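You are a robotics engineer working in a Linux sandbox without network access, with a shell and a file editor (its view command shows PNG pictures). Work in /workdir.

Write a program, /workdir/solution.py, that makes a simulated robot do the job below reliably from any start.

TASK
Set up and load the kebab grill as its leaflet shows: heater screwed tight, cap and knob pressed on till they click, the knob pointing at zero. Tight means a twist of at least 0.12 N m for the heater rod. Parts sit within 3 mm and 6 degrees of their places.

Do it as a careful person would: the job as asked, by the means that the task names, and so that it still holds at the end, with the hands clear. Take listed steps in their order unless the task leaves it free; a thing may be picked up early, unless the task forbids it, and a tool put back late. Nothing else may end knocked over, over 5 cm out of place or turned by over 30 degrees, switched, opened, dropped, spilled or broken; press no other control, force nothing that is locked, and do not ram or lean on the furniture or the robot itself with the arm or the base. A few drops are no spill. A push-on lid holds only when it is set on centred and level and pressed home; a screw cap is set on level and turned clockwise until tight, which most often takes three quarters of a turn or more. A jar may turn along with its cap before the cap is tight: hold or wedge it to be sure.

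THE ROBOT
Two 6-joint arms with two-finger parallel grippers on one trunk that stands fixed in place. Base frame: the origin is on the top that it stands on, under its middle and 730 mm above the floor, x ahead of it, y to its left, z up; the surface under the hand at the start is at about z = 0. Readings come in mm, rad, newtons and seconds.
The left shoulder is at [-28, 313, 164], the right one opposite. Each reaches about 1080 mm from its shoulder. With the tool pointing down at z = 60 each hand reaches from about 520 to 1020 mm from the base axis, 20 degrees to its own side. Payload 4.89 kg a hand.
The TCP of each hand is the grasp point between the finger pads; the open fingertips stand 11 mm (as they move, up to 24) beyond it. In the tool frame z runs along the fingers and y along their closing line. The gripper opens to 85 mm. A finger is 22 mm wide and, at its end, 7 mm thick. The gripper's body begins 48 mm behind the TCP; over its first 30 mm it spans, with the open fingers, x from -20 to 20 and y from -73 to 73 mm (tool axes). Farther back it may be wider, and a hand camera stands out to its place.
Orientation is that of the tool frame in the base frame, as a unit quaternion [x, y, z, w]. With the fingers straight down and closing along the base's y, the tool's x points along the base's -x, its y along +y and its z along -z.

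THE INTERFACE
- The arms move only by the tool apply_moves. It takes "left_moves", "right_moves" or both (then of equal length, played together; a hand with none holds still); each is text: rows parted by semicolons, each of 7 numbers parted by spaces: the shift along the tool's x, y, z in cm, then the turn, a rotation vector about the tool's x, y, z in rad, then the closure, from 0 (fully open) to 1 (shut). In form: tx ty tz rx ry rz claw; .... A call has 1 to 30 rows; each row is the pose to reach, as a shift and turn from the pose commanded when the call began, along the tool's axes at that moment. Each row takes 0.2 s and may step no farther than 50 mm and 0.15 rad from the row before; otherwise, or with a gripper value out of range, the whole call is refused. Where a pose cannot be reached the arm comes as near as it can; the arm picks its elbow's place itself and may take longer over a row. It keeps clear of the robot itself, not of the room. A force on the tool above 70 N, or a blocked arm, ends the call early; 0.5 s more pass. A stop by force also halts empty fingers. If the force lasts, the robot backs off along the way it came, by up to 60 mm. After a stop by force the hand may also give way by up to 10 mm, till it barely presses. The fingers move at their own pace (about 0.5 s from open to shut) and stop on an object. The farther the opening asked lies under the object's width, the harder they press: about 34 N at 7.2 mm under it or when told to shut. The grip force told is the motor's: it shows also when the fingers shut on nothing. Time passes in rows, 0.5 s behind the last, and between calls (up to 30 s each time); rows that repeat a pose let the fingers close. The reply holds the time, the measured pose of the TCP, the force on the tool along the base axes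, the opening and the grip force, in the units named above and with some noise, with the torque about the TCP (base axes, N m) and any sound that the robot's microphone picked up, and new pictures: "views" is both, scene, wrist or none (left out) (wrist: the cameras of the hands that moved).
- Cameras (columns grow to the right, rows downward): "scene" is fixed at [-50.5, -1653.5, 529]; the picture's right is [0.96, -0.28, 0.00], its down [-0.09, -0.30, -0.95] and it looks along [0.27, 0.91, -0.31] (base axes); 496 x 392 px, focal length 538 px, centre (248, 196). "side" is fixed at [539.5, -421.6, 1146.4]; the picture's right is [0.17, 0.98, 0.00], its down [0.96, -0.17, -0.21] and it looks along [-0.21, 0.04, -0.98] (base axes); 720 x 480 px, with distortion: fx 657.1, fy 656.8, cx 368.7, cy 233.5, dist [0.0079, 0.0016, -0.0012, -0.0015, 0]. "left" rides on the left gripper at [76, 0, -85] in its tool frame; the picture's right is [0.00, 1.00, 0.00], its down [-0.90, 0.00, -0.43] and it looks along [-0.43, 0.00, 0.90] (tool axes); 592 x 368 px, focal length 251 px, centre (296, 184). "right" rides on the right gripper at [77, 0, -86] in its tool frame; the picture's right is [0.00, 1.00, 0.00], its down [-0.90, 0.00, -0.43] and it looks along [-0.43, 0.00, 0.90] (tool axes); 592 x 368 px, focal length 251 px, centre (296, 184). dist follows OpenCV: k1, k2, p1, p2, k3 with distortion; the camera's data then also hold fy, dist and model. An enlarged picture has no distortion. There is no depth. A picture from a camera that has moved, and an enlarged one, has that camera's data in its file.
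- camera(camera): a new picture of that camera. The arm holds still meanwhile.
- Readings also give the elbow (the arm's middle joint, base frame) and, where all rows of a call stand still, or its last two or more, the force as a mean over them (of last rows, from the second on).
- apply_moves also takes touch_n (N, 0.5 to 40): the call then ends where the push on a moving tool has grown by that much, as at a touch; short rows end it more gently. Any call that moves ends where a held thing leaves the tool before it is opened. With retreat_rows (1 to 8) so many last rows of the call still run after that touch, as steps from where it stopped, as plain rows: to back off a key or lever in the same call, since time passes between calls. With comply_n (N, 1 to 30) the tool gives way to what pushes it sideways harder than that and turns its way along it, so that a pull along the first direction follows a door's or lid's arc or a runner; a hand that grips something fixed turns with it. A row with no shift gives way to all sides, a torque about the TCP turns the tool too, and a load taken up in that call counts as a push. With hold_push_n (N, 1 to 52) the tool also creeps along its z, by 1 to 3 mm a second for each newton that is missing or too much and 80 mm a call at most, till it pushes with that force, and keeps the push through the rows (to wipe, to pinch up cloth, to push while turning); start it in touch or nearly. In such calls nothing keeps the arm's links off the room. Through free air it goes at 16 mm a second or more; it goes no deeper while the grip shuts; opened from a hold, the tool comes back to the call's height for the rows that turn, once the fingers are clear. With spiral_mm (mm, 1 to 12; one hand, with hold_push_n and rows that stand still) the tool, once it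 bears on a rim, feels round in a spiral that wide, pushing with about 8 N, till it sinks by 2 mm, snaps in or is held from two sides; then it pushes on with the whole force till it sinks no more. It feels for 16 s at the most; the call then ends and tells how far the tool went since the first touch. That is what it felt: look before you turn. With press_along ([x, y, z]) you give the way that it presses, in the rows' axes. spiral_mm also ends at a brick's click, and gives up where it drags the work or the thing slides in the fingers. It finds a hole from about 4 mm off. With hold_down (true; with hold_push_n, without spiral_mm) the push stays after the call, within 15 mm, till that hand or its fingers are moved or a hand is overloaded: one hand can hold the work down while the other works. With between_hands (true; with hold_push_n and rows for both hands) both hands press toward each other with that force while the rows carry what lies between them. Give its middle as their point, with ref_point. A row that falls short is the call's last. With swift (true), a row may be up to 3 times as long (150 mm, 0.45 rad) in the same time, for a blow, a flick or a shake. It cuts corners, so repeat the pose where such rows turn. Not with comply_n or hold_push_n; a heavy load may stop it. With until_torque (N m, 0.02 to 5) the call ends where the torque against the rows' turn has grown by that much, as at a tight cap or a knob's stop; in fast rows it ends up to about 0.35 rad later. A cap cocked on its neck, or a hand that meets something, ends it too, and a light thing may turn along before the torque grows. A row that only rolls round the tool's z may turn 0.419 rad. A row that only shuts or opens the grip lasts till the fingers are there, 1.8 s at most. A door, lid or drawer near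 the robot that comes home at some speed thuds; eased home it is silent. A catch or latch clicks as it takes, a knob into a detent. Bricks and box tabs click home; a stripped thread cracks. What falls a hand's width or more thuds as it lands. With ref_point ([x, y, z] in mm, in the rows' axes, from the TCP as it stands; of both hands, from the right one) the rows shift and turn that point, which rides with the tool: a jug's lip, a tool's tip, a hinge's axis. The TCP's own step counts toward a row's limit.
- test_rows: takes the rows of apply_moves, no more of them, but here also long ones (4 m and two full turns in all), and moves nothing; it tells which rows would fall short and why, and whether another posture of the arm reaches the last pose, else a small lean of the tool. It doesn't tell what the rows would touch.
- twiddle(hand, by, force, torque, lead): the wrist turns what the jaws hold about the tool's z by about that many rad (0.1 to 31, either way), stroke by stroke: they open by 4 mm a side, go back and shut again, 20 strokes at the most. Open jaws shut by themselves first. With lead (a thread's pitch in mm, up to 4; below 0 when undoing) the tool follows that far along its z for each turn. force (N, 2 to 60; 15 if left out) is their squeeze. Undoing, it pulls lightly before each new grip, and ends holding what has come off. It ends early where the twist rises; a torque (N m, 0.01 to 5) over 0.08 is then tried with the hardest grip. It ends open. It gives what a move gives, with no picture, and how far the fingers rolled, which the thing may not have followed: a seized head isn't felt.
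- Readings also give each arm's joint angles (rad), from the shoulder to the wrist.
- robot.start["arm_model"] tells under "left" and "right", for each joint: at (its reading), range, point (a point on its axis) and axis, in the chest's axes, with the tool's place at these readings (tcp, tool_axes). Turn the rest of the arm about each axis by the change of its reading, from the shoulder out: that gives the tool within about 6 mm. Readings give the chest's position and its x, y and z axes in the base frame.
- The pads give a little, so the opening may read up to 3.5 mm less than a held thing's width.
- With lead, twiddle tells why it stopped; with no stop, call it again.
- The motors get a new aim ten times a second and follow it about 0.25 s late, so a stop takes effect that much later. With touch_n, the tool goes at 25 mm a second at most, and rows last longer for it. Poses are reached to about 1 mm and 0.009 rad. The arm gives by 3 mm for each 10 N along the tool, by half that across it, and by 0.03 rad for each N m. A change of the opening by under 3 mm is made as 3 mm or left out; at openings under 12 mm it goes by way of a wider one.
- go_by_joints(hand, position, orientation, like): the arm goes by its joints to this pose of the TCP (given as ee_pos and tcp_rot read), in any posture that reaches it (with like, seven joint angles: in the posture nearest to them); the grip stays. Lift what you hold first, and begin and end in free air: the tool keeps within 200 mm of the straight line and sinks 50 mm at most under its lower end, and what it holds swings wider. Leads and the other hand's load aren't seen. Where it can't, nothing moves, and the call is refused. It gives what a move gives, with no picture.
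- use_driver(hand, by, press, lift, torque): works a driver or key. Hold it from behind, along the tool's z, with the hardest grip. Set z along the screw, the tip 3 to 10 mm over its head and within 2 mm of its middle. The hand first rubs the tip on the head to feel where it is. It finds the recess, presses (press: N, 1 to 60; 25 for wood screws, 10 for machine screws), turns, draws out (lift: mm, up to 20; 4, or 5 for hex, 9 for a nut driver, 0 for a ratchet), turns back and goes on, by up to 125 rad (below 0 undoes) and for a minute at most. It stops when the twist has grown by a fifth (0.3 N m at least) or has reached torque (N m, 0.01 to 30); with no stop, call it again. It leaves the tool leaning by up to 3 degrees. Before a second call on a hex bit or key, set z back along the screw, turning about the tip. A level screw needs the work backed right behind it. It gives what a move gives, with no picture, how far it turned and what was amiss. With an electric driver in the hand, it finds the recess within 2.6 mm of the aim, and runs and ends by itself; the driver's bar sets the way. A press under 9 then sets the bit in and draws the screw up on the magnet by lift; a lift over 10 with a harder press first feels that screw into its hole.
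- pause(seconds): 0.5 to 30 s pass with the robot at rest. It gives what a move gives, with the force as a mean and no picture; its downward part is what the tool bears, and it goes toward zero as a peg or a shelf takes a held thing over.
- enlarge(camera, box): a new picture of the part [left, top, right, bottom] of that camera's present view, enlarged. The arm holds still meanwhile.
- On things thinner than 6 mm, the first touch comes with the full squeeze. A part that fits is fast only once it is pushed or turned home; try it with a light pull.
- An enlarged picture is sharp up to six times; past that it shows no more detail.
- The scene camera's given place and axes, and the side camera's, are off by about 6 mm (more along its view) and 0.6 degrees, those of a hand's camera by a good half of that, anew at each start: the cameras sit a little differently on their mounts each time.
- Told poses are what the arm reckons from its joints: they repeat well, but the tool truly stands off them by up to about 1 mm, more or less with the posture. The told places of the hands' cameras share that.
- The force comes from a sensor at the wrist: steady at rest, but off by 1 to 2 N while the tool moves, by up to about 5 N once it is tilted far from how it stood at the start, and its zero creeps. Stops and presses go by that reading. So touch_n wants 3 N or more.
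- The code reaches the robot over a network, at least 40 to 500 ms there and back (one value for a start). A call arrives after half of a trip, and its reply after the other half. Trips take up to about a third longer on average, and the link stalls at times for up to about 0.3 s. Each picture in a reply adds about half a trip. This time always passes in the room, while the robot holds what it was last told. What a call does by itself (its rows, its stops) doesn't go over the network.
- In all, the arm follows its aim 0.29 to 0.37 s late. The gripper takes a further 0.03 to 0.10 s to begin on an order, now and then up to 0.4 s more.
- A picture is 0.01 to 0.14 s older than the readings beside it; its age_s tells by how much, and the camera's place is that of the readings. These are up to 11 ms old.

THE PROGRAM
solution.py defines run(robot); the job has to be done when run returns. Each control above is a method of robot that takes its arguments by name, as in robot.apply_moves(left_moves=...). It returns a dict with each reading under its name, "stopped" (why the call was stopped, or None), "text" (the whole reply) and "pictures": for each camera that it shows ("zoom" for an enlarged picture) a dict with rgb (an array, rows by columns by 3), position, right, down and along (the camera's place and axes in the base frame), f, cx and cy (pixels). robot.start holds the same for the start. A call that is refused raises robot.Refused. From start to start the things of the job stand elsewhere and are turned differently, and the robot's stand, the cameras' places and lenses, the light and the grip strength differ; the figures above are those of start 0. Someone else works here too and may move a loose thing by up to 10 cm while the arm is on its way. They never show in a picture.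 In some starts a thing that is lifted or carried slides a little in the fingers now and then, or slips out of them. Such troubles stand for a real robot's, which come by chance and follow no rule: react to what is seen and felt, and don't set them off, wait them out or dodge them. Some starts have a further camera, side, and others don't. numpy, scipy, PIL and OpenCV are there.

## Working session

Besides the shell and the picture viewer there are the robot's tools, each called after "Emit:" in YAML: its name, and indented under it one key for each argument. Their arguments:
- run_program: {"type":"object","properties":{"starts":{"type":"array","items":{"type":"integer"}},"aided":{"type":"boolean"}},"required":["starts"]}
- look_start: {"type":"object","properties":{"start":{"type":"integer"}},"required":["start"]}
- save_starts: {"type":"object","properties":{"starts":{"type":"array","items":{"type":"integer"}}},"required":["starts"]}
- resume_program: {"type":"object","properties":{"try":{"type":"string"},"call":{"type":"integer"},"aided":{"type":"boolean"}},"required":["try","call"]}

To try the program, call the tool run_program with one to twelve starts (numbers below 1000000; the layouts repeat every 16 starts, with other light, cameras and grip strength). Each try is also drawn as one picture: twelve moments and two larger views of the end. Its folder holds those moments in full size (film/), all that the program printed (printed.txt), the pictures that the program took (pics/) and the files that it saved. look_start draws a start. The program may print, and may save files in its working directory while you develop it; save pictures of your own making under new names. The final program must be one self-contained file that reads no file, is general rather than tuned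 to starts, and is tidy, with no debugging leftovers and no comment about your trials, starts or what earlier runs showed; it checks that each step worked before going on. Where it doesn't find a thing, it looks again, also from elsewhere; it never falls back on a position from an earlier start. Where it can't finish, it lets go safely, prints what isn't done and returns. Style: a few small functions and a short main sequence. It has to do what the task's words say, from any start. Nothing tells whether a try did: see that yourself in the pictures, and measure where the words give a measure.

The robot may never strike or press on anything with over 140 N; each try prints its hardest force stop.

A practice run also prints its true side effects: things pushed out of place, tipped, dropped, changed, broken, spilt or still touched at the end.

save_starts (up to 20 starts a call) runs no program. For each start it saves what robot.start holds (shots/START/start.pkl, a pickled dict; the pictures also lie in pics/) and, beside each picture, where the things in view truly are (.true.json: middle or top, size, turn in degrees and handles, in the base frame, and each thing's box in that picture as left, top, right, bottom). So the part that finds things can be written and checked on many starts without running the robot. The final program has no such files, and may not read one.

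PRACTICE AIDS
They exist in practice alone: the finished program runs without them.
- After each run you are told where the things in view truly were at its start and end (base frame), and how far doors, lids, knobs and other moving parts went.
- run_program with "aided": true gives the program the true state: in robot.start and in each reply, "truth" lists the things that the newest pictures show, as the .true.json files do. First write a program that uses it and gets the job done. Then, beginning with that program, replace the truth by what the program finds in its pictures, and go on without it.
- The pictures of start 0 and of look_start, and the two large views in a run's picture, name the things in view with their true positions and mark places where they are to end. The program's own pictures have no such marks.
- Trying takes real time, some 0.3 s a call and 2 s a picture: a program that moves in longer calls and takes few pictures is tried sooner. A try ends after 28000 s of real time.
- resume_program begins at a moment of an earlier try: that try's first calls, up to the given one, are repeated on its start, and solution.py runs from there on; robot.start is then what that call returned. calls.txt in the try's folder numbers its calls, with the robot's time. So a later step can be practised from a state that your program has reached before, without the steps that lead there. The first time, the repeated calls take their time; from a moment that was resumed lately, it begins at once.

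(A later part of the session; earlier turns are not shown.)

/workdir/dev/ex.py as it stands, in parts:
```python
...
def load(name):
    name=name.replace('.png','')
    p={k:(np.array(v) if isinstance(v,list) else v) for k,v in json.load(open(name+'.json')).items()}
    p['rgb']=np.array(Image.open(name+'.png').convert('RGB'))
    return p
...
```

```bash
cd /workdir; cat src/70_hand.py src/80_steps.py
```

```text
# ---------------------------------------------------------------- handling a part

def fit_closely(world, part, views):
    """A part's pose from close views; one that nearly stands or lies flat on the table or a board is taken to do so."""
    swing = 0.2 if part.kind in (SKEWER, CUP, CAP, KNOB) else 0.06
    fit = refine(part, views, 9, swing, world.besides(part), rounds=6)
    kind, stands, lies = part.kind, fit.T[2, 2] > np.cos(rad(7)), abs(fit.T[2, 2]) < 0.06
    T = pointing(Z, fit.middle, fit.T[:3, 0]) if stands else pointing(axis_of(fit.T) * (1, 1, 1 - lies), fit.middle)
    T, bottom = T @ inv(kind.middle), fit.middle[2] - (kind.length / 2 if stands else kind.radius)
    ground = world.BOARD * (bottom > 5.5)
    note('z',bottom)
    if (stands or lies) and -8 < bottom < 14:
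        level = Part(kind, shift((ground - bottom) * Z) @ T)
        T = refine(level, views, 3, 0.02, world.besides(part), (1, 1, 0, 0, 0, lies), shift(level.middle), 3).T
    return Part(kind, T, fit.score)


def from_aside(turns):
    """A wish to look straight down at first, and from another side with every turn after that."""
    wanted = axis_of(turn(Z, 2.4 * turns) @ turn(Y, 0.35 * (turns > 0)) @ DOWN)
    return lambda sights: 20 * (1 - axis_of(sights) @ wanted)


def inspect(world, part):
    """Measures a loose part and the ground around it from close by; a part that is not there is struck off."""
    kind = part.kind
    middle = at(part.T @ shift(0.65 * kind.length * Z))
    views = world.look(middle, 250, [330 if kind.length > 100 else 220], wish=from_aside(part.tries - 1))
    fit = fit_closely(world, part, views)
    note('inspect', kind.name, at(fit.T), axis_of(fit.T), fit.score, 'moved', norm(fit.middle - part.middle))
    if fit.score < STOCK[kind][1]:
        world.lose(part)
        world.mirages.append(part)
        raise Trouble(f'a {kind.name} is not where it was seen')
    part.T, part.score = fit.T, fit.score
    world.scan_closely(*views, middle)
    if kind is KNOB:
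        find_mark(world, part, views)


def find_mark(world, knob, views):
    """Turns the knob's frame so that its z comes out of the marked end and its x runs along the mark."""
    ends = [knob.T] if knob.upright else [knob.T, knob.T @ shift(KNOB.length * Z) @ DOWN]
    for T in ends:
        if not knob.upright:
            wanted = unit(axis_of(T) + Z)
            views = world.look(knob.middle, 220, [150], base=0, wish=lambda sights: 30 * (1 + axis_of(sights) @ wanted))
        angle = mark_angle(T, views)
        if angle is not None:
            knob.T = T @ turn(Z, angle)
            return
    raise Trouble("the knob's mark does not show")


def reach_for(world, part, leg):
    """Checks from above that the part is still there, and takes the open hand down around it."""
    arm = leg.arm
    if leg.cost == np.inf:
        raise Trouble(f'the {part.kind.name} is out of reach')
    arm.other.rest()
    arm.grip(leg.opening)
    arm.travel(joints_for(arm.side, shift(RISE * Z) @ part.T @ leg.grip))
    view = arm.photo(part.outline(), 110)
    seen = refine(part, [view], 4, 0.03, world.besides(part), (1, 1, 0, 0, 0, not part.upright), shift(part.middle))
    note('check', part.kind.name, seen.score, seen.middle - part.middle)
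    if seen.score < 0.7 * STOCK[part.kind][1] or norm(seen.middle - part.middle) > 5:
        raise Trouble(f'the {part.kind.name} has been moved')
    part.T = seen.T
    if not arm.glide(shift(20 * Z) @ part.T @ leg.grip, 5, touch_n=6)['stopped']:
        arm.glide(part.T @ leg.grip, 2, touch_n=4)
    if norm(at(arm.T) - at(part.T @ leg.grip)) > 4:
        arm.bumps.append(part.T @ leg.grip)
        raise Trouble(f'the fingers met something beside the {part.kind.name}')
    return arm


def pick_up(world, part, leg):
    arm = reach_for(world, part, leg)
    arm.close_on(leg.width, HANDLING[part.kind].force)
    grasp = inv(arm.T) @ part.T
    arm.held, arm.grasp = part, pointing(axis_of(grasp) * (1, 0, 1), at(grasp) * (1, 0, 1), grasp[:3, 0])
    check_grip(arm)
    arm.glide(shift(15 * Z) @ arm.T, 5)
    arm.glide(shift(RISE * Z) @ part.T @ leg.grip, 15)
    check_grip(arm)


def in_hand(arm):
    return -4.5 < arm.read('opening') - arm.width < 3 and arm.read('gripper_force') > 4


def check_grip(arm):
    if not in_hand(arm):
        raise Trouble(f'the {arm.held.kind.name} is not in the hand')


def let_go(arm, opening, rise=RISE):
    """Opens the hand and takes it up; gives the part that it held."""
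    part = arm.held
    if part:
        part.T, arm.held = arm.holding().T, None
    arm.grip(opening)
    arm.glide(shift(rise * Z) @ arm.T, 12)
    return part


def put_down(arm, tool, opening):
    """Sets the held part down, with the tool at about a pose."""
    arm.travel(joints_for(arm.side, shift(RISE * Z) @ tool))
    check_grip(arm)
    if not arm.glide(shift(18 * Z) @ tool, 5, touch_n=5)['stopped']:
        arm.glide(shift(-1 * Z) @ tool, 1.5, touch_n=3)
    let_go(arm, opening)


def fit_in_hand(arm, view, others):
    """The held part's pose: much as it was gripped, unless the view clearly says that it has slid between the pads."""
    held, pads = arm.holding(), arm.T @ shift((fingertip(arm.width) - 11) * Z)
    fits = [refine(held, [view], 1.5, 0.02, others, (1, 0.6, 0.1, 0.2, 1 if held.kind is SKEWER else 0.3, 0.1), pads, 3, 0.2)]
    for pivot in (0, -0.17, 0.17, -0.35, 0.35):
        slid = Part(held.kind, pads @ turn(Y, pivot) @ inv(pads) @ held.T)
        fits.append(refine(slid, [view], 4, 0.08, others, (1, 0.3, 1, 0.1, 1, 0.1), pads, 5, 0.2))
    slides = inv(pads) @ np.array([fit.T for fit in fits]) @ inv(held.T) @ pads
    likely = np.exp(-(norm(at(slides), axis=1) / 16) ** 2 - dot(rotvec(slides), rotvec(slides))) * ([1.3] + [1] * 5)
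    k = np.argmax(likely * [fit.score for fit in fits])
    for j in (0,1+np.argmax((likely*[fit.score for fit in fits])[1:])): note('  hand',fits[j].score,at(slides[j]),np.degrees(rotvec(slides[j])),'*'*int(j==k))
    return fits[k]


def line_up(world, arm, seat, height):
    """Brings the held part to a height right above its seat, by views of both; gives the tool's pose at the seat."""
    kind = arm.held.kind
    for _ in range(4):
        check_grip(arm)
        pegs = apply(world.grill.T, PEGS + PEG_TOP * Z)
        pegs = pegs[np.argsort(norm(pegs - at(world.grill.T @ seat) + 60 * arm.T[:3, 0], axis=1))[:2]]
        view = arm.photo(np.vstack([arm.holding().outline(), at(world.grill.T @ seat), pegs]), 150)
        others = [part for part in world.parts if part is not arm.held and part is not world.grill]
        held = fit_in_hand(arm, view, others)
        grill = Part(READY_GRILL if kind is SKEWER else GRILL, world.grill.T)
        grill = refine(grill, [view], 4, 0.01, others + [held], (1, 1, 0, 0, 0, 1), grill.T)
        note('line_up', kind.name, 'grill', grill.score, at(grill.T) - at(world.grill.T))
        if min(held.score, grill.score) < 0.1:
            raise Trouble(f'the {kind.name} or its seat does not show')
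        if kind is KNOB:
            held.T = held.T @ turn(Z, mark_angle(held.T, [view]) or 0)
        arm.grasp = inv(arm.T) @ held.T
        world.move_grill(grill.T)
        goal = world.grill.T @ seat
        goal = goal if kind is KNOB else pointing(Z, at(goal), held.T[:3, 0])
        change = goal @ inv(held.T)
        off, tool = norm((at(held.T) - at(goal))[:2]), goal @ inv(arm.grasp)
        steady(arm, shift(height * Z) @ tool)
        if off < 3 and norm(rotvec(change)) < 0.04:
            return tool
    raise Trouble(f'the {kind.name} could not be lined up')


def steady(arm, tool):
    """Takes the tool to a pose, and corrects what it still lacks, as it counts at the held part's lower end."""
    for _ in range(3):
        if arm.glide(tool, 6, touch_n=8)['stopped']:
            raise Trouble(f'the {arm.held.kind.name} met something')
        if norm(at((arm.T - tool) @ arm.grasp)[:2]) < 0.4:
            break


def lower(arm, tool, depth=0.0, force=5):
    """Lowers the tool gently towards a pose, or a depth beyond it; gives how far above it the tool has stopped."""
    gap = (at(arm.T) - at(tool))[2]
    while gap + depth > 0.5:
        gap = max(gap - 55, -depth)
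        if arm.glide(shift(gap * Z) @ tool, 2, touch_n=force)['stopped']:
            break
    return (at(arm.T) - at(tool))[2]


def press(arm, force, rows=2, **options):
    """Pushes straight down with a force."""
    return arm.play(np.zeros((rows, 6)), hold_push_n=force, press_along=(-arm.T[2, :3]).tolist(), **options)


# ---------------------------------------------------------------- the leaflet's steps

def seat_heater(world, arm, seat):
    """Sets the heater on its thread, makes sure that the thread has caught, and screws it tight."""
    tool = line_up(world, arm, seat, 19)
    note('gap',lower(arm, tool, -8))
    press(arm, 8)
    if axis_of(arm.T)[2] < -0.995:
        arm.play(np.outer(np.linspace(0.2, 1, 5), np.eye(6)[5]) * min(1.6, 2.8 - abs(arm.q[5])), hold_push_n=6)
        here = arm.T
        if not arm.glide(shift(5 * Z) @ here, 1, touch_n=6)['stopped']:
            raise Trouble("the heater's thread has not caught")
        arm.glide(here)
    else:
        heater = let_go(arm, 45)
        grips = Grips(HANDLING[HEATER].holds[0].styles()[:1])
        costs = grips.rate_all(world, heater.T)
        arm = reach_for(world, heater, grips.leg(world, costs, costs, heater.T))
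    for _ in range(4):
        reply = world.call('twiddle', hand=arm.side, by=20, force=25, torque=TIGHT, lead=2.4)
        arm.closure = 1 - arm.read('opening') / 85
        if 'rose to the torque' in reply['text']:
            return arm
    raise Trouble('the heater does not come tight')


def seat_tube(world, arm, seat):
    """Lowers the tube over the heater and then over the socket."""
    lower(arm, line_up(world, arm, seat, 160), -19)
    tool = line_up(world, arm, seat, 19)
    if lower(arm, tool, 2) > 4:
        press(arm, 10, spiral_mm=4)
    expect_depth(arm, tool, 3)
    return arm


def seat_by_pressing(world, arm, seat):
    """Sets the cap or the knob on its pin and presses it on."""
    tool = line_up(world, arm, seat, HANDLING[arm.held.kind].mouth + 7)
    note('gap',lower(arm, tool, 2))
    reply = press(arm, 48, spiral_mm=4)
    note('gap',(at(arm.T) - at(tool))[2], {k:v for k,v in reply.items() if not k.startswith(('left','right','chest','text','pict'))})
    press(arm, 2)
    expect_depth(arm, tool, 3)
    return arm


def seat_cup(world, arm, seat):
    """Lowers a cup over its peg until the fingers are just above the other cups."""
    tool = line_up(world, arm, seat, HANDLING[CUP].mouth + 6)
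    if lower(arm, tool, -CUP_DROP, 3) > CUP_DROP + 4:
        press(arm, 8, spiral_mm=4)
    expect_depth(arm, tool, CUP_DROP + 4)
    return arm


def seat_skewer(world, arm, seat):
    """Lowers a skewer's point into its peg."""
    tool = line_up(world, arm, seat, HANDLING[SKEWER].mouth + 7)
    lower(arm, tool, 12, 3)
    expect_depth(arm, tool, 10)
    return arm


def expect_depth(arm, tool, most):
    note('depth',(at(arm.T) - at(tool)))
    if (at(arm.T) - at(tool))[2] > most:
        raise Trouble(f'the {arm.held.kind.name} does not go down')


TIGHT = 0.2
SEATING = {HEATER: seat_heater, TUBE: seat_tube, CAP: seat_by_pressing, CUP: seat_cup, SKEWER: seat_skewer, KNOB: seat_by_pressing}


def misfit(world, part, seat):
    """How far a part is from a seat, as a share of what is allowed."""
    local = inv(world.grill.T @ seat) @ part.T
    angle = norm(rotvec(local)) if part.kind is KNOB else np.arccos(min(local[2, 2], 1))
    return max(norm(at(local)) / 3, angle / rad(6))


def confirm(world, arm, part, seat):
    """Looks whether a part sits in its place, and notes it as placed if it does."""
    goal = Part(part.kind, world.grill.T @ seat)
    view = arm.photo(goal.outline(), 120)
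    fit = refine(goal, [view], 6, 0.06, world.besides(part), (0.1, 0.1, part.kind is not SKEWER, 1, 1, 0), goal.T, 5)
    note('confirm', part.kind.name, fit.score, at(fit.T) - at(goal.T), np.degrees(rotvec(inv(goal.T) @ fit.T)))
    if part.kind is KNOB:
        note('mark', np.degrees(mark_angle(goal.T, [view]) or 9))
    part.T, part.placed = goal.T, True


def install(world, part, leg, seat):
    """Carries a part to its seat, seats it and lets go."""
    arm, hover = leg.arm, hover_height(part.kind)
    pick_up(world, part, leg)
    arm.travel(joints_for(arm.side, shift(hover * Z) @ leg.goal @ leg.grip))
    for attempt in range(3):
        try:
            arm = SEATING[part.kind](world, arm, seat)
            break
        except Trouble as trouble:
            note('again:', trouble)
            if not (arm.held and in_hand(arm)):
                raise
            arm.glide(shift(Z * max(0, hover - (arm.holding().T - world.grill.T @ seat)[2, 3])) @ arm.T, 6)
            if attempt == 2:
                raise
    let_go(arm, leg.opening, 60)
    confirm(world, arm, part, seat)


def set_aside(world, part, seat):
    leg = relay_leg(world, part, seat)
    note('relay', leg.cost, leg.arm.side, axis_of(leg.grip), at(leg.goal), axis_of(leg.goal))
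    pick_up(world, part, leg)
    put_down(leg.arm, leg.goal @ leg.grip, leg.opening)


def open_seats(world, kind):
    """The seats of a kind that are still empty, those far from the shoulders and the waiting parts first."""
    taken = [at(part.T) for part in world.all(kind) if part.placed]
    seats = [s for s in HANDLING[kind].seats if all(norm(at(world.grill.T @ s) - place) > 20 for place in taken)]
    busy = [[arm.base for arm in world.arms], [part.middle for part in world.loose(kind)] or [world.grill.middle]]
    return sorted(seats, key=lambda s: -np.dot([norm(at(world.grill.T @ s) - places, axis=1).min() for places in busy], (3, 1)))


def on_the_grill(world):
    """The loose parts that reach over the grill's plate."""
    room = cylinder(at(world.grill.T) + PLATE * Z, at(world.grill.T) + 250 * Z, 106)[None]
    return [part for part in world.parts if not part.placed and cylinder_distance(part.spheres()[:, :3], room).min() < 0]


def look_for(world, kind, hints, most):
    """Searches the table for a missing part, in so many places at most, beginning near the hints."""
    places = grid(np.arange(60, 600, 170), world.grill.middle[1] + np.arange(-660, 700, 220), [0])
    places = sorted([*(np.multiply(hints, (1, 1, 0))), *places], key=lambda p: norm((p - hints)[:, :2], axis=1).min())
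    count = len(world.all(kind))
    for middle in places[:most] if count < STOCK[kind][0] else ():
        try:
            views = world.look(middle, 380, [600], wish=from_aside(world.searches))
        except Trouble:
            continue
        world.take_stock([kind], views, middle[:2] + [[-190], [190]])
        note('look_for', kind.name, middle, [(at(p.T).round(), axis_of(p.T).round(2), p.score) for p in world.all(kind)[count:]])
        if len(world.all(kind)) > count:
            return
    world.searches += 1


def next_part(world, kind):
    """The loose part to be moved next: one that is in the way, else one of the kind that lies free and handy."""
    while world.lost:
        part = world.lost.pop()
        look_for(world, part.kind, [part.middle], 5)
    if not world.loose(kind):
        middle = np.r_[np.mean(usual_box(world, kind), 0), 0]
        look_for(world, kind, [middle] + [arm.base + 110 * unit(middle - arm.base) for arm in world.arms], 30)
    choice = on_the_grill(world) or world.loose(kind)
    if not choice:
        raise Trouble(f'a {kind.name} was not found')
    least = min((part.tries, burden(world, part)) for part in choice)
    choice = [part for part in choice if (part.tries, burden(world, part)) == least]
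    return min(choice, key=lambda part: norm(part.middle - world.grill.middle))


def advance(world, kind):
    """Does the next thing towards filling a seat of a kind."""
    part = next_part(world, kind)
    seat = open_seats(world, part.kind)[0]
    part.tries += 1
    inspect(world, part)
    leg = direct_leg(world, part, world.grill.T @ seat)
    note('leg', leg.cost, leg.arm.side, axis_of(leg.grip), leg.opening)
    if part.kind is kind and leg.cost < np.inf:
        install(world, part, leg, seat)
    else:
        set_aside(world, part, world.grill.T @ seat)
        part.tries -= 1


def recover(world):
    """Empties the hands and takes them up; a part that is still held goes back to where it was taken from."""
    for arm in world.arms:
        if arm.held and in_hand(arm):
            put_down(arm, arm.held.T @ inv(arm.grasp), arm.read('opening') + 12)
        elif arm.held:
            world.lose(let_go(arm, max(arm.read('opening'), arm.width) + 8))
        elif at(arm.T)[2] < 250:
            arm.glide(shift(RISE * Z) @ arm.T, 12)


def fill(world, kind):
    """Fills all seats of a kind; gives up after many moves that have filled none."""
    idle = 0
    while open_seats(world, kind):
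        left = len(open_seats(world, kind))
        try:
            recover(world) if idle else None
            advance(world, kind)
        except Trouble as trouble:
            note('!!', trouble)
            if idle > 12:
                raise
        idle = idle + 1 if len(open_seats(world, kind)) == left else 0
```

```bash
cd /workdir; cat dev/m_try.py dev/log.py dev/ck.py dev/c.sh dev/lg.sh dev/data.py dev/why.py; cat dev/m_x.py
```

```text
import time,os,traceback
def run(robot):
    r=Logged(robot); t0=time.time()
    if RESUME: w=restore(RESUME,r)
    else:
        w=World(r); views=survey(w)
        for v in views: v.cache={}
        dump(w,f'ck_{r.n}.pkl',[v.__dict__ for v in views])
        note('== stock',[len(w.all(k)) for k in STOCK],r.n,round(time.time()-t0))
    troubles=[]
    try:
        for kind in HANDLING:
            idle=0
            while open_seats(w,kind):
                left=len(open_seats(w,kind))
                try:
                    advance(w,kind)
                except Trouble as e:
                    note('!!',r.n,e); troubles.append(r.n)
                    if idle>LIMIT: raise
                    recover(w)
                idle=idle+1 if len(open_seats(w,kind))==left else 0
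                if idle>LIMIT+3: raise Trouble('idle')
                dump(w,f'ck_{r.n}.pkl'); note('== ',kind.name,len(open_seats(w,kind)),r.n,round(time.time()-t0))
        for a in w.arms: a.rest()
        print('done',r.n,troubles)
    except Trouble as e: print(r.n,e,troubles)
    except Exception: note(traceback.format_exc()); print(traceback.format_exc()[-300:])
LIMIT=5

import time as _time, re as _re
_LOG=open('log.txt','w')
def note(*a):
    print(*[np.round(x,2).tolist() if isinstance(x,(np.ndarray,float)) else x for x in a],file=_LOG,flush=True)
class Logged:
    def __init__(self,robot): self.r,self.start,self.Refused,self.n=robot,robot.start,robot.Refused,0
    def __getattr__(self,name):
        def call(**k):
            self.n+=1
            side=next((s for s in('left','right') if s+'_moves' in k),k.get('hand',k.get('camera')))
            opts={a:b for a,b in k.items() if not a.endswith('_moves') and a not in('hand','camera','views')}
            try: r=getattr(self.r,name)(**k)
            except self.Refused as e:
                self.n-=1; note('REFUSED',name,e); raise
            line=f'#{self.n} {name} {side or ""} {opts or ""}'
            if side and side+'_ee_pos' in r:
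                rows=k.get(side+'_moves','').split(';')
                line+=f" rows={len(rows)} last=[{' '.join('%.2f'%float(v) for v in rows[-1].split())}] t={r['clock']} p={r[side+'_ee_pos']} q={[round(v,2) for i,v in enumerate(r[side+'_joint angles']) if i!=2]} F={r[side+'_ft_force']} M={r[side+'_torque']} o={r[side+'_opening']} g={r[side+'_gripper_force']}"
            known=('left joints','right joints','clock','left_','right_','chest','pictures','picture')
            rest=[l for l in r.get('text','').split('\n') if l.strip() and not l.startswith(known)] if name not in('camera','enlarge') else []
            note(line,'|',' / '.join(rest)[:500])
            return r
        return call
import pickle
KINDS={k.name:k for k in [GRILL,*STOCK]}
def dump(w,name,extra=None):
    d={k:v for k,v in w.__dict__.items() if k not in('robot','room','floor','arms','left','right','parts','grill','mirages','lost')}
    d['readings']={k:v for k,v in w.readings.items() if k not in('pictures',)}
    for k in('parts','mirages','lost'): d[k]=[{**p.__dict__,'kind':p.kind.name} for p in getattr(w,k)]
    d['armstate']=[(a.mount,a.closure,a.strength) for a in w.arms]; d['extra']=extra; k=w.votes>=2; d['points']=(w.points[k]*10).astype(np.int16); d['votes']=w.votes[k].astype(np.int8); d['ground']=w.ground.astype(np.float16)
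    pickle.dump(d,open(name,'wb'))
def restore(name,robot=None):
    d=pickle.load(open(name,'rb')); w=World.__new__(World); w.__dict__.update(d); w.robot=robot
    w.points=w.points/(10. if w.points.dtype==np.int16 else 1.); w.votes=w.votes.astype(float); w.ground=w.ground.astype(float)
    w.left,w.right=w.arms=[Arm(w,'left'),Arm(w,'right')]
    for a,(m,c,*s) in zip(w.arms,d['armstate']): a.mount,a.closure,a.strength=m,c,(s or [50])[0]
    w.searches=d.get('searches',0)
    for k in('parts','mirages','lost'): setattr(w,k,[Part(**{**p,'kind':KINDS[p['kind']]}) if isinstance(p,dict) else Part(KINDS[p[0]],*p[1:]) for p in d.get(k,[])])
    w.grill=w.parts[0]
    if 'sill' not in d: w.fence_in()
    if robot: w.readings.update(robot.start)
    w.map_room(); return w
#!/bin/bash
W=${W:-600} /workdir/dev/lg.sh "$@" | sed -E "s/,'press_along': \[[^]]*\]//; s/\{'touch_n': ([0-9]+)\}/T\1/; s/the force on the tool changed.*/TOUCH/; s/; the commanded pose.*//; s/stopped in row ([0-9]+) \([a-z ]*\)/stop\1/; s/ hardest press of base.*//" | cut -c1-${C:-190}
#!/bin/bash
# usage: lg.sh run from [to]   compact log
awk -v a=$2 -v b=${3:-99999} '/^#/{n=substr($1,2)+0} n>=a&&n<=b' /workdir/runs/$1/log.txt | grep -v -E '^#[0-9]+ (pause|enlarge|camera)' | sed -E "s/apply_moves //; s/ t=[0-9.]+//; s/ q=\[[^]]*\]//; s/ last=\[[^]]*\]//; s/, /,/g; s/ \| *$//" | cut -c1-${W:-330}
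import sys,glob,pickle,json,time; sys.path.insert(0,'/workdir/dev')
from lib import *
from PIL import Image
np.set_printoptions(precision=2,suppress=True,linewidth=160)
def mk(d):
    v=View.__new__(View); v.__dict__.update(d); v.cache={}; return v
def survey_views(s):
    f=sorted(glob.glob(f'/workdir/runs/01[01]_start{s}/views.pkl'))[-1]
    d=pickle.load(open(f,'rb'))
    return {k:([mk(x) for x in v] if k=='first' else (v[0],[mk(x) for x in v[1]])) for k,v in d.items()}
def truth(s):
    th={}
    for f in glob.glob(f'/workdir/shots/{s}/pics/*.true.json'):
        for t in json.load(open(f))['things']: th[(t['name'],tuple(t['centre']))]=t
    return list(th.values())
def tile(ims,cols):
    H=max(i.shape[0] for i in ims); W=max(i.shape[1] for i in ims); rows=-(-len(ims)//cols)
    m=np.zeros((rows*H,cols*W,3),np.uint8)
    for k,im in enumerate(ims): m[k//cols*H:k//cols*H+im.shape[0],k%cols*W:k%cols*W+im.shape[1]]=im
    return m
def show(im,name='m'): Image.fromarray(im).save(f'/workdir/tmp/{name}.png')
def overlay(view,parts,scale=1,color=(0,255,255),paints=False,dens=2):
    im=cv2.resize(view.rgb,None,fx=scale,fy=scale,interpolation=cv2.INTER_CUBIC)
    for p in parts:
        m=p.kind.marks(apply(inv(p.T),at(view.T)[None])[0],dens)
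        uv=((view.project(apply(p.T,m[:,:3]))+0.5)*scale).astype(int)
        for (u,v),c in zip(uv,m[:,7]):
            if 0<=u<im.shape[1] and 0<=v<im.shape[0] and (c<0 or paints): im[v,u]=color if c<0 else (255,255,0)
    return im
def tiltof(T): return round(float(np.degrees(np.arccos(np.clip(T[2,2],-1,1)))))
def f(x,n=0): return np.round(np.asarray(x,float),n).astype(int if n==0 else float).tolist()
def load(run):
    d=pickle.load(open(f'/workdir/runs/{run}/views.pkl','rb'))
    return {k:([mk(x) for x in v] if isinstance(v,list) else v) for k,v in d.items()}
def _hide(self,parts):
    if not hasattr(self,'robot'):
        self.base=self.hidden.copy(); self.robot=np.zeros((0,4))
    _h(self,parts)
    if hasattr(self,'base'): self.hidden|=self.base
_h=View.hide; View.hide=_hide
exec(open('/workdir/dev/ck.py').read())
def world(run,first=True):
    fs=sorted(glob.glob(f'/workdir/runs/{run}/ck_*.pkl'),key=lambda s:int(s.split('_')[-1][:-4]))
    w=restore(fs[0] if first is True else fs[-1] if first is False else f'/workdir/runs/{run}/ck_{first}.pkl')
    return w,[mk(x) for x in w.extra or []]
def pic(run,n,w,side,opening=85):
    fn=glob.glob(f'/workdir/runs/{run}/pics/{n:03d}_*.png')[0]; j=json.load(open(fn[:-4]+'.json'))
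    j['rgb']=np.array(Image.open(fn).convert('RGB')); arm=getattr(w,side)
    v=View(j,arm,np.zeros((0,4))); v.tool=v.told@inv(CAMERA); h=hand_spheres(opening)
    v.robot=np.c_[apply(v.tool,h[:,:3]),h[:,3]]; v.hide(()); return v
import re
def picfile(run,n):
    calls=[int(m[1]) for l in open(f'/workdir/runs/{run}/log.txt') if (m:=re.match(r'#(\d+) (enlarge|camera)',l))]
    fs=sorted(glob.glob(f'/workdir/runs/{run}/pics/*.png'),key=lambda s:int(s.split('/')[-1].split('_')[0]))
    fs=fs[len(fs)-len(calls):]
    return next(x for c,x in zip(calls,fs) if c>=n)
def img(run,n): return np.array(Image.open(picfile(run,n)).convert('RGB'))
def pic(run,n,w,side,opening=85):
    fn=picfile(run,n); j=json.load(open(fn[:-4]+'.json'))
    j['rgb']=img(run,n); arm=getattr(w,side)
    v=View(j,arm,np.zeros((0,4))); v.tool=v.told@inv(CAMERA); h=hand_spheres(opening)
    v.robot=np.c_[apply(v.tool,h[:,:3]),h[:,3]]; v.hide(()); return v
def before(run,n):
    ns=sorted(int(s.split('_')[-1][:-4]) for s in glob.glob(f'/workdir/runs/{run}/ck_*.pkl'))
    return world(run,max(k for k in ns if k<n))[0]
def qat(run,n):
    l=next(l for l in open(f'/workdir/runs/{run}/log.txt') if l.startswith(f'#{n} ')); return np.array(eval(re.search(r' q=(\[[^]]*\])',l)[1]))
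from data import *
def why(w,part,holds=slice(None),T=None,top=RISE,arms=None,n=4):
    g=Grips(np.vstack([h.styles() for h in HANDLING[part.kind].holds[holds]])); T=part.T if T is None else T
    for arm in arms or w.arms:
        tools=T@g.poses; rises=np.r_[0,12,np.linspace(30,top,int(top/35)+1)]
        reach=shift(np.outer(fingertip(g.widths)-fingertip(g.openings),Z))
        q=joints_for(arm.side,shift(np.outer(rises,Z))[:,None,None]@tools@reach[:,None])
        low,high=arm.yaw_range(arm.yaw_towards(w.grill.middle),w.solids())
        down=(tools[...,2,2]<0.1)&(np.abs(tools[...,2,1])<0.55)
        ik=down&(np.abs(np.diff(q,axis=0)).max((0,3))<0.5); yaw=ik&(low<q[0,...,0])&(q[0,...,0]<high)
        print(arm.side,'down',down.sum(),'ik',ik.sum(),'yaw',yaw.sum(),f([low,high],2))
        srcs={'self':lambda p:np.full(p.shape[:-1],1e3),'table':lambda p:p[...,2].copy(),'floor':w.floor.distance,'room':w.room.distance,
              'other':lambda p:cylinder_distance(p,arm.other.cylinders(arm.other.resting())),'mast':lambda p:cylinder_distance(p,MAST)}
        for i,p in enumerate(w.parts):
            if norm(p.middle-at(T))<500: srcs[f'{p.kind.name}{i}'+('*' if p is part else '')]=(lambda s:lambda x:cylinder_distance(x,s))(p.solids())
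        rows=[]
        S,K=np.nonzero(yaw); D=w.obstacles(arm); c=[arm.gaps(q[:,s,k],D,g.openings[s])[0].min() for s,k in zip(S,K)]
        for s,k in [(S[i],K[i]) for i in np.argsort(c)[::-1][:n]]:
            r={name:arm.gaps(q[:,s,k],d,g.openings[s])[0] for name,d in srcs.items()}
            bad={name:(round(float(v.min()),1),int(v.min(0).argmin())) for name,v in r.items() if v.min()<1.5 and (name=='self' or v.min()<r['self'].min())}
            rows.append((min(v.min() for v in r.values()),f(axis_of(tools[s,k]),2),f(g.styles[s,:5]*[1,57.3,1,1,1]),bad))
        for r in sorted(rows,key=lambda r:-r[0])[:n]: print('   ',round(r[0],1),*r[1:])
def floormap(w,c,half=200,sc=2):
    g=grid(np.arange(half,-half,-1/sc),np.arange(half,-half,-1/sc)); P=np.c_[g+c[:2],np.zeros(len(g))]; n=2*half*sc
    h=ndimage.map_coordinates(w.ground,((P[:,:2]-w.CORNER)/4).T,order=0).reshape(n,n); r=w.room.height(P).reshape(n,n)
    im=cv2.applyColorMap(np.uint8(np.clip((np.nan_to_num(h)+5)*4,0,255)),cv2.COLORMAP_TURBO)[...,::-1].copy(); im[np.isnan(h)]=60
    im[r>0]=(im[r>0]*0.5+np.minimum(r[r>0],250)[:,None]*[0.5,0,0.5]).astype(np.uint8)
    for p in w.parts:
        for s in p.solids():
            a,b=[tuple(((half-(x[:2]-c[:2]))*sc)[::-1].astype(int).tolist()) for x in (s[:3],s[3:6])]
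            if p.upright: cv2.circle(im,a,int(s[6]*sc),(255,255,255),1)
            else:
                d=unit(np.cross(s[3:6]-s[:3],Z))*s[6]
                cv2.polylines(im,[np.array([((half-(x[:2]-c[:2]))*sc)[::-1] for x in (s[:3]+d,s[3:6]+d,s[3:6]-d,s[:3]-d)]).astype(np.int32)],True,(255,255,255),1)
    return im
def near(w,c): return min(w.parts[1:],key=lambda p:norm((p.middle-np.r_[c,0][:3])[:2]))

import time,os,traceback
def run(robot):
    r=Logged(robot); w=restore(RESUME,r)
    try:
        for a in w.arms: a.closure=0
        k=w.all(KNOB)[0]; seat=HANDLING[KNOB].seats[0]; k.T=w.grill.T@seat
        views=w.look(k.middle,200,[130]); fit=refine(k,views,4,0.03,free=(1,1,1,0.3,0.3,0),rounds=6); note('knob',fit.score,at(fit.T)-at(k.T),np.degrees(mark_angle(fit.T,views)))
        k.T=pointing(Z,at(fit.T),X)
        g=Grips(HANDLING[KNOB].holds[0].styles()[:1]); c=g.rate_all(w,k.T); leg=g.leg(w,c,c,k.T); arm=leg.arm; arm.other.rest()
        arm.grip(0); tool=k.T@leg.grip; tool[2,3]=k.T[2,3]+18.7+24
        arm.travel(joints_for(arm.side,shift(40*Z)@tool)); arm.glide(shift(10*Z)@tool,5)
        note('gap',lower(arm,tool,3))
        for force in (10,20,30,40,48):
            press(arm,force,6); note('gap',force,at(arm.T)-at(tool))
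        press(arm,2); note('gap',at(arm.T)-at(tool))
        arm.glide(shift(40*Z)@tool,8); arm.grip(44)
        view=arm.photo(k.outline(),100); note('mark',np.degrees(mark_angle(k.T,[view])))
        arm.glide(shift(2*Z)@k.T@leg.grip,2,touch_n=4); arm.close_on(28,30)
        here=arm.T; arm.glide(shift(4*Z)@here,1,touch_n=4); arm.glide(here)
        arm.play(np.outer(np.arange(1,11)*0.025,np.eye(6)[5]),until_torque=0.15)
        arm.grip(44); arm.glide(shift(40*Z)@tool,8)
        view=arm.photo(k.outline(),100); note('mark',np.degrees(mark_angle(k.T,[view])))
        views=w.look(k.middle,200,[130]); fit=refine(k,views,4,0.03,free=(1,1,1,0.3,0.3,0),rounds=6); note('knob',fit.score,at(fit.T)-at(w.grill.T@seat),np.degrees(mark_angle(fit.T,views)))
        print(r.n)
    except Exception: print(traceback.format_exc()[-400:])
```

View /workdir/start0/pics/000_side.png

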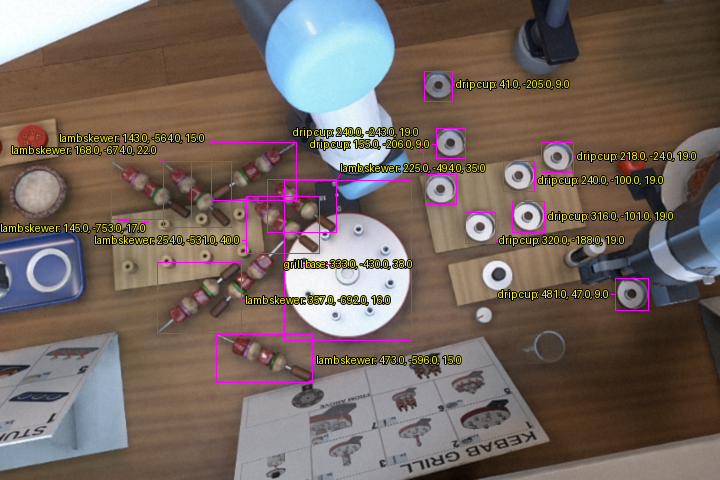

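```bash
cd /workdir; grep -E '^(!!|==|relay|again|confirm)' runs/027_start5/log.txt | cut -c1-150 | tail -60; ls runs/027_start5; df -h /workdir | tail -1; nproc; free -g | head -2
```

```text
!! 568 the cup or its seat does not show
==  cup 1 573 1053
!! 589 the cup is not in the hand
==  cup 1 591 1070
again: the cup met something
again: the cup met something
again: the cup met something
!! 629 the cup met something
==  cup 1 634 1126
confirm cup 0.41 [-0.27, 0.18, 0.31] [-0.5, 0.24, 0.0]
==  cup 0 665 1166
relay 10.95 right [-0.97, -0.26, -0.0] [597.29, -622.81, 14.6] [-0.87, -0.5, 0.0]
==  skewer 8 694 1213
relay 8.23 right [-0.91, 0.0, -0.42] [130.0, -306.68, 14.6] [0.0, 1.0, 0.0]
==  skewer 8 719 1255
relay 5.76 right [-0.97, -0.26, -0.0] [447.29, -772.81, 14.6] [-0.87, -0.5, 0.0]
==  skewer 8 743 1299
confirm skewer 0.3 [0.22, 0.12, 0.0] [-1.23, -0.48, -0.0]
==  skewer 7 778 1361
relay 9.27 right [-0.97, 0.26, -0.0] [369.25, -937.18, 14.6] [-1.0, 0.0, 0.0]
==  skewer 7 802 1404
relay 11.01 right [-0.88, -0.23, -0.42] [160.0, -216.43, 14.6] [0.0, 1.0, 0.0]
==  skewer 7 829 1458
relay 9.46 right [-0.88, 0.23, -0.42] [250.0, -186.43, 24.6] [0.0, 1.0, 0.0]
==  skewer 7 859 1516
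relay 8.18 right [-0.91, 0.0, -0.42] [594.62, 130.12, 14.6] [-0.5, -0.87, 0.0]
==  skewer 7 883 1560
again: the skewer could not be lined up
confirm skewer 0.42 [0.06, 0.16, -0.0] [-4.04, -0.44, -0.0]
==  skewer 6 935 1640
confirm skewer 0.3 [-0.15, -0.01, -0.0] [1.22, -2.83, -0.0]
==  skewer 5 965 1692
relay 10.55 right [-1.0, 0.0, -0.0] [324.62, -173.93, 24.6] [-0.5, 0.87, 0.0]
==  skewer 5 991 1736
confirm skewer 0.16 [-0.04, -0.09, 0.0] [-2.86, -0.54, 0.0]
==  skewer 4 1023 1797
relay 9.18 right [-0.97, -0.26, -0.0] [489.25, 83.92, 14.6] [-1.0, 0.0, 0.0]
==  skewer 4 1048 1840
confirm skewer 0.35 [0.41, -0.21, 0.0] [-0.4, -2.89, -0.0]
==  skewer 3 1080 1898
relay 8.38 right [-0.88, -0.23, -0.42] [219.25, -846.1, 14.6] [-1.0, 0.0, 0.0]
==  skewer 3 1107 1955
confirm skewer 0.25 [-0.25, 0.14, 0.0] [-3.42, 0.53, 0.0]
==  skewer 2 1140 2027
confirm skewer 0.2 [-0.5, -0.04, -0.0] [-3.29, -0.01, 0.0]
==  skewer 1 1180 2103
!! 1181 no free way for the right arm
==  skewer 1 1181 2109
!! 1181 no free way for the right arm
==  skewer 1 1181 2115
!! 1181 no free way for the right arm
==  skewer 1 1181 2122
!! 1181 no free way for the right arm
==  skewer 1 1181 2128
!! 1181 no free way for the right arm
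==  skewer 1 1181 2134
!! 1190 no free way for the right arm
==  skewer 1 1191 2167
relay 11.21 right [-1.0, 0.0, -0.0] [564.62, 130.12, 14.6] [-0.5, -0.87, 0.0]
!! 1199 no free way for the right arm
calls.txt
ck_1023.pkl
ck_1048.pkl
ck_1080.pkl
ck_1107.pkl
ck_1140.pkl
ck_1180.pkl
ck_1181.pkl
ck_1191.pkl
ck_123.pkl
ck_147.pkl
ck_191.pkl
ck_226.pkl
ck_257.pkl
ck_275.pkl
ck_293.pkl
ck_335.pkl
ck_370.pkl
ck_404.pkl
ck_437.pkl
ck_447.pkl
ck_480.pkl
ck_488.pkl
ck_529.pkl
ck_573.pkl
ck_591.pkl
ck_634.pkl
ck_665.pkl
ck_694.pkl
ck_719.pkl
ck_743.pkl
ck_778.pkl
ck_802.pkl
ck_829.pkl
ck_859.pkl
ck_87.pkl
ck_883.pkl
ck_935.pkl
ck_965.pkl
ck_991.pkl
film.png
log.txt
printed.txt
solution.py
/dev/vda        252G  3.6G   78G   5% /
2
               total        used        free      shared  buff/cache   available
Mem:               3           0           3           0           0           3
```

```bash
cd /workdir; grep -ohE 'heard: [a-z ,]+' runs/0{19,2}*/log.txt | sort | uniq -c; for r in runs/027_start*; do echo $r; grep -E '^(!!|again)' $r/log.txt | cut -c1-70 | uniq -c | head -24 | tr '\n' ';'; echo; grep -E 'heard' $r/log.txt | sed -E 's/^(#[0-9]+).*(heard[^/]*).*/\1 \2/' | tr '\n' ' '; echo; done; grep -ohE 'stopped[^/]*' runs/0{19,2}*/log.txt | sed -E 's/[0-9.]+/N/g' | cut -c1-110 | sort | uniq -c | sort -rn | head
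```

```text
      7 heard: snap 
      2 heard: thud 
runs/027_start0
      3 again: the skewer or its seat does not show;      1 !! 748 the skewer or its seat does not show;
#251 heard: snap  gap -0.63 {'stopped': 'stopped in row 2 (right hand): it sank and bears again, or is held from two sides; the commanded pose is now the measured one', 'clock': 702.2, 'the right tool went since the first touch': [0.1, -0.2, -2.5], 'heard': 'snap', 'stopped in row 2 (right hand)': 'it sank and bears again, or is held from two sides; the commanded pose is now the measured one'} #749 heard: thud  
runs/027_start2
      1 !! 489 the fingers met something beside the skewer;      1 !! 680 no way to move the skewer;
#187 heard: snap  gap -0.58 {'stopped': 'stopped in row 2 (right hand): it sank and bears again, or is held from two sides; the commanded pose is now the measured one', 'clock': 578.1, 'the right tool went since the first touch': [-0.3, 0.2, -3.1], 'heard': 'snap', 'stopped in row 2 (right hand)': 'it sank and bears again, or is held from two sides; the commanded pose is now the measured one'} 
runs/027_start5
      1 !! 274 the fingers met something beside the cup;      1 !! 291 the cup is not in the hand;      1 !! 446 no way to move the cup;      1 !! 487 no way to move the cup;      3 again: the cup or its seat does not show;      1 !! 568 the cup or its seat does not show;      1 !! 589 the cup is not in the hand;      3 again: the cup met something;      1 !! 629 the cup met something;      1 again: the skewer could not be lined up;      5 !! 1181 no free way for the right arm;      1 !! 1190 no free way for the right arm;      1 !! 1199 no free way for the right arm;
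#221 heard: snap  gap -1.66 {'stopped': 'stopped in row 2 (right hand): it sank and bears again, or is held from two sides; the commanded pose is now the measured one', 'clock': 640.5, 'the right tool went since the first touch': [1.0, -1.4, -14.6], 'heard': 'snap', 'stopped in row 2 (right hand)': 'it sank and bears again, or is held from two sides; the commanded pose is now the measured one'} 
runs/027_start9
      1 !! 180 the cap is not in the hand;      1 again: the skewer does not go down;      1 !! 879 the right arm was held up: stopped in row 17 (right hand): the ;      3 again: the skewer or its seat does not show;      1 !! 961 the skewer or its seat does not show;      1 !! 1015 the right arm was held up: stopped in row 16 (right hand): the;      1 !! 1025 the right arm was held up: stopped in row 12 (right hand): the;      1 !! 1035 the right arm was held up: stopped in row 9 (right hand): the ;      1 !! 1154 the knob has been moved;      1 !! 1212 the knob has been moved;      1 !! 1225 the knob has been moved;      1 !! 1237 the knob has been moved;
#215 heard: snap  gap -0.07 {'stopped': 'stopped in row 2 (right hand): it sank and bears again, or is held from two sides; the commanded pose is now the measured one', 'clock': 580.6, 'the right tool went since the first touch': [0.0, -0.6, -2.6], 'heard': 'snap', 'stopped in row 2 (right hand)': 'it sank and bears again, or is held from two sides; the commanded pose is now the measured one'} 
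    143 stopped in row N (right hand): the force on the tool changed by as much as was asked; the commanded pose now l
     38 stopped in row N (right hand): it sank and bears again, or is held from two sides; the commanded pose is now t
     29 stopped in row N (left hand): the force on the tool changed by as much as was asked; the commanded pose now li
     11 stopped in row N (left hand): it sank and bears again, or is held from two sides; the commanded pose is now th
      8 stopped: the twist at the wrist rose to the torque asked for
      7 stopped': 'stopped in row N (right hand): it sank and bears again, or is held from two sides; the commanded po
      7 stopped in row N (right hand): the held thing left the tool; the commanded pose is now the measured one
      6 stopped in row N (right hand): the arm was blocked (hand on something outside); the commanded pose is now the 
      2 stopped in row N (right hand): the arm was blocked; the commanded pose is now the measured one
      1 stopped': 'stopped in row N (left hand): it sank and bears again, or is held from two sides; the commanded pos
```

```bash
cd /workdir; for s in $(seq 0 15); do ls -d runs/*_start$s 2>/dev/null | while read r; do ls $r/ck_*.pkl >/dev/null 2>&1 && echo -n "$(basename $r) "; done; done; echo; cat dev/grips.py | head -30; python3 - <<'E'
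import json,glob
for s in range(16):
    th={}
    for f in glob.glob(f'/workdir/shots/{s}/pics/*.true.json'):
        for t in json.load(open(f))['things']: th[(t['name'],tuple(t['centre']))]=t
    g=[t for t in th.values() if 'grill' in t['name']]
    print(s,[(t['centre'],t.get('turn')) for t in g],end='; ')
E
```

```text
016_start0 018_start0 019_start0 027_start0 019_start2 027_start2 028_start2 029_start2 033_start2 019_start5 027_start5 019_start9 027_start9 028_start12 015_start13 015_start15 
import sys,re
for run in sys.argv[1:]:
    kind=None; cur=None; out={}
    for l in open(f'/workdir/runs/{run}/log.txt'):
        if l.startswith('inspect'): kind=l.split()[1]
        m=re.search(r'^#(\d+).* o=([\d.]+) g=([\d.]+)',l)
        if m and 'apply' in l:
            n,o,g=int(m[1]),float(m[2]),float(m[3])
            if g>5:
                if cur is None: cur=[]; out.setdefault(kind,[]).append((n,cur))
                cur.append((o,g))
            else: cur=None
    print(run)
    for k,v in out.items(): print(' ',k,' '.join(f'#{n}:{c[0][0]}>{min(o for o,g in c)}/{max(g for o,g in c):.0f}' for n,c in v))
0 [([333.0, -430.0, 38.0], None)]; 1 [([356.0, 7.0, 38.0], None)]; 2 [([343.0, -395.0, 38.0], None)]; 3 [([342.0, -495.0, 38.0], None)]; 4 [([343.0, -95.0, 38.0], None)]; 5 [([336.0, -399.0, 38.0], None)]; 6 [([343.0, -145.0, 38.0], None)]; 7 [([349.0, -499.0, 38.0], None)]; 8 [([292.0, -445.0, 38.0], None)]; 9 [([342.0, -495.0, 38.0], None)]; 10 [([293.0, -445.0, 38.0], None)]; 11 [([309.0, -85.0, 38.0], None)]; 12 [([342.0, 5.0, 38.0], None)]; 13 [([357.0, -391.0, 38.0], None)]; 14 [([355.0, -16.0, 38.0], None)]; 15 [([303.0, -296.0, 38.0], None)]; 
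```

```bash
cd /workdir; grep -E 'left the tool' runs/0{19,2}*/log.txt | sed -E 's/apply_moves//; s/ last=\[[^]]*\]//; s/ q=\[[^]]*\]//; s/\|.*//' | cut -c1-220; dev/c.sh 027_start9 172 182; dev/c.sh 027_start0 745 752;  dev/c.sh 027_start5 284 292
```

```text
runs/019_start0/log.txt:#666  right  rows=19 t=1506.6 p=[396.8, -323.1, 274.8] F=[-0.1, 0.9, -0.7] M=[-0.14, -0.03, 0.04] o=5.3 g=0.1 
runs/019_start0/log.txt:!! 666 the right arm was held up: stopped in row 8 (right hand): the held thing left the tool; the commanded pose is now the measured one
runs/021_start2/log.txt:#41  right  rows=1 t=1265.2 p=[298.2, -580.5, 55.6] F=[0.6, 0.0, 1.2] M=[0.08, -0.14, -0.02] o=14.1 g=5.9 
runs/022_start2/log.txt:#14  right  rows=1 t=1210.7 p=[359.3, -773.5, 34.2] F=[-0.3, 0.0, 1.2] M=[0.1, -0.06, 0.08] o=14.8 g=0.1 
runs/027_start0/log.txt:#106  right  rows=1 t=255.8 p=[252.4, -540.0, 49.1] F=[0.4, 1.3, 0.8] M=[-0.11, -0.01, -0.04] o=30.7 g=0.9 
runs/027_start0/log.txt:#570  right {'touch_n': 5} rows=12 t=1357.9 p=[160.0, -131.4, 73.9] F=[0.2, 0.1, -0.4] M=[-0.04, 0.01, 0.04] o=22.3 g=0.0 
runs/027_start0/log.txt:#749  right  rows=12 t=1695.8 p=[340.4, -691.5, 372.9] F=[0.4, 0.0, -0.7] M=[-0.08, 0.1, 0.01] o=8.9 g=0.1 
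runs/027_start5/log.txt:#589  left  rows=1 t=1327.1 p=[119.5, -297.7, 35.1] F=[-0.9, -1.4, 3.1] M=[0.24, -0.08, -0.03] o=42.5 g=0.5 
#172 right  rows=1 p=[515.5,-206.3,164.6] F=[-0.1,-0.3,0.5] M=[-0.02,0.01,-0.02] o=38.0 g=0.1
#173 right  rows=11 p=[487.7,-152.4,107.3] F=[0.3,-0.4,-0.2] M=[0.05,0.02,-0.02] o=38.0 g=0.1
check cap 0.65 [-0.15,0.04,0.0]
#176 right T6 rows=12 p=[487.9,-152.6,50.9] F=[-0.2,-0.3,0.4] M=[0.05,-0.03,0.0] o=38.0 g=0.0
#177 right T4 rows=10 p=[488.0,-152.7,31.4] F=[-0.3,-0.1,0.2] M=[0.01,-0.05,0.0] o=38.0 g=0.1
#178 right  rows=1 p=[488.0,-152.7,31.5] F=[-0.2,-0.2,0.2] M=[0.03,-0.02,0.01] o=26.7 g=0.1
#179 right  rows=1 p=[488.0,-152.7,31.4] F=[0.0,-0.6,0.2] M=[0.09,0.0,0.01] o=24.1 g=0.1
#180 right  rows=1 p=[488.0,-152.7,31.4] F=[-0.2,-0.4,-0.1] M=[0.06,-0.03,0.0] o=9.9 g=0.0
!! 180 the cap is not in the hand
#181 right  rows=1 p=[488.0,-152.7,31.4] F=[-0.4,-0.3,0.3] M=[0.04,-0.05,0.0] o=30.0 g=0.1
#182 right  rows=7 p=[487.9,-153.0,106.9] F=[0.0,-0.2,-1.0] M=[0.04,0.0,-0.01] o=30.0 g=0.1
==  cap 1 182 450
#745 right  rows=1 p=[432.6,-414.7,274.7] F=[-0.3,-0.7,-2.2] M=[-0.09,-0.01,0.08] o=15.6 g=20.5
  hand 0.09 [-0.21,-0.51,0.15] [-0.02,-0.09,0.01]
  hand 0.09 [-4.04,0.37,1.3] [-0.16,0.86,0.18]
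line_up skewer grill 0.49 [-0.08,0.03,0.0]
again: the skewer or its seat does not show
#748 right  rows=1 p=[432.6,-414.7,274.7] F=[-0.2,-0.3,-2.4] M=[-0.15,-0.01,0.07] o=15.6 g=20.8
!! 748 the skewer or its seat does not show
#749 right  rows=12 p=[340.4,-691.5,372.9] F=[0.4,0.0,-0.7] M=[-0.08,0.1,0.01] o=8.9 g=0.1 | heard: thud / stop12: the held thing left the tool
#284 left  rows=12 p=[235.3,-149.8,114.5] F=[-0.3,-0.2,0.3] M=[0.05,-0.05,0.01] o=66.4 g=0.0
check cup 0.54 [0.11,0.26,0.0]
#287 left T6 rows=11 p=[235.4,-149.4,60.3] F=[-0.7,0.3,0.5] M=[0.0,-0.1,0.03] o=66.4 g=0.1
#288 left T4 rows=11 p=[235.5,-149.5,40.7] F=[-0.8,0.3,0.5] M=[-0.02,-0.12,0.01] o=66.4 g=0.0
#289 left  rows=1 p=[235.5,-149.5,40.6] F=[-0.8,0.3,0.7] M=[-0.02,-0.11,0.02] o=57.2 g=0.0
#290 left  rows=1 p=[235.4,-149.5,40.6] F=[-0.9,0.3,0.6] M=[-0.03,-0.13,0.02] o=54.4 g=0.1
#291 left  rows=1 p=[235.4,-149.5,40.5] F=[-0.8,0.3,0.6] M=[-0.02,-0.11,0.01] o=42.5 g=0.0
!! 291 the cup is not in the hand
#292 left  rows=1 p=[235.4,-149.5,40.5] F=[-0.8,0.4,0.5] M=[-0.04,-0.11,0.01] o=60.5 g=0.2
```

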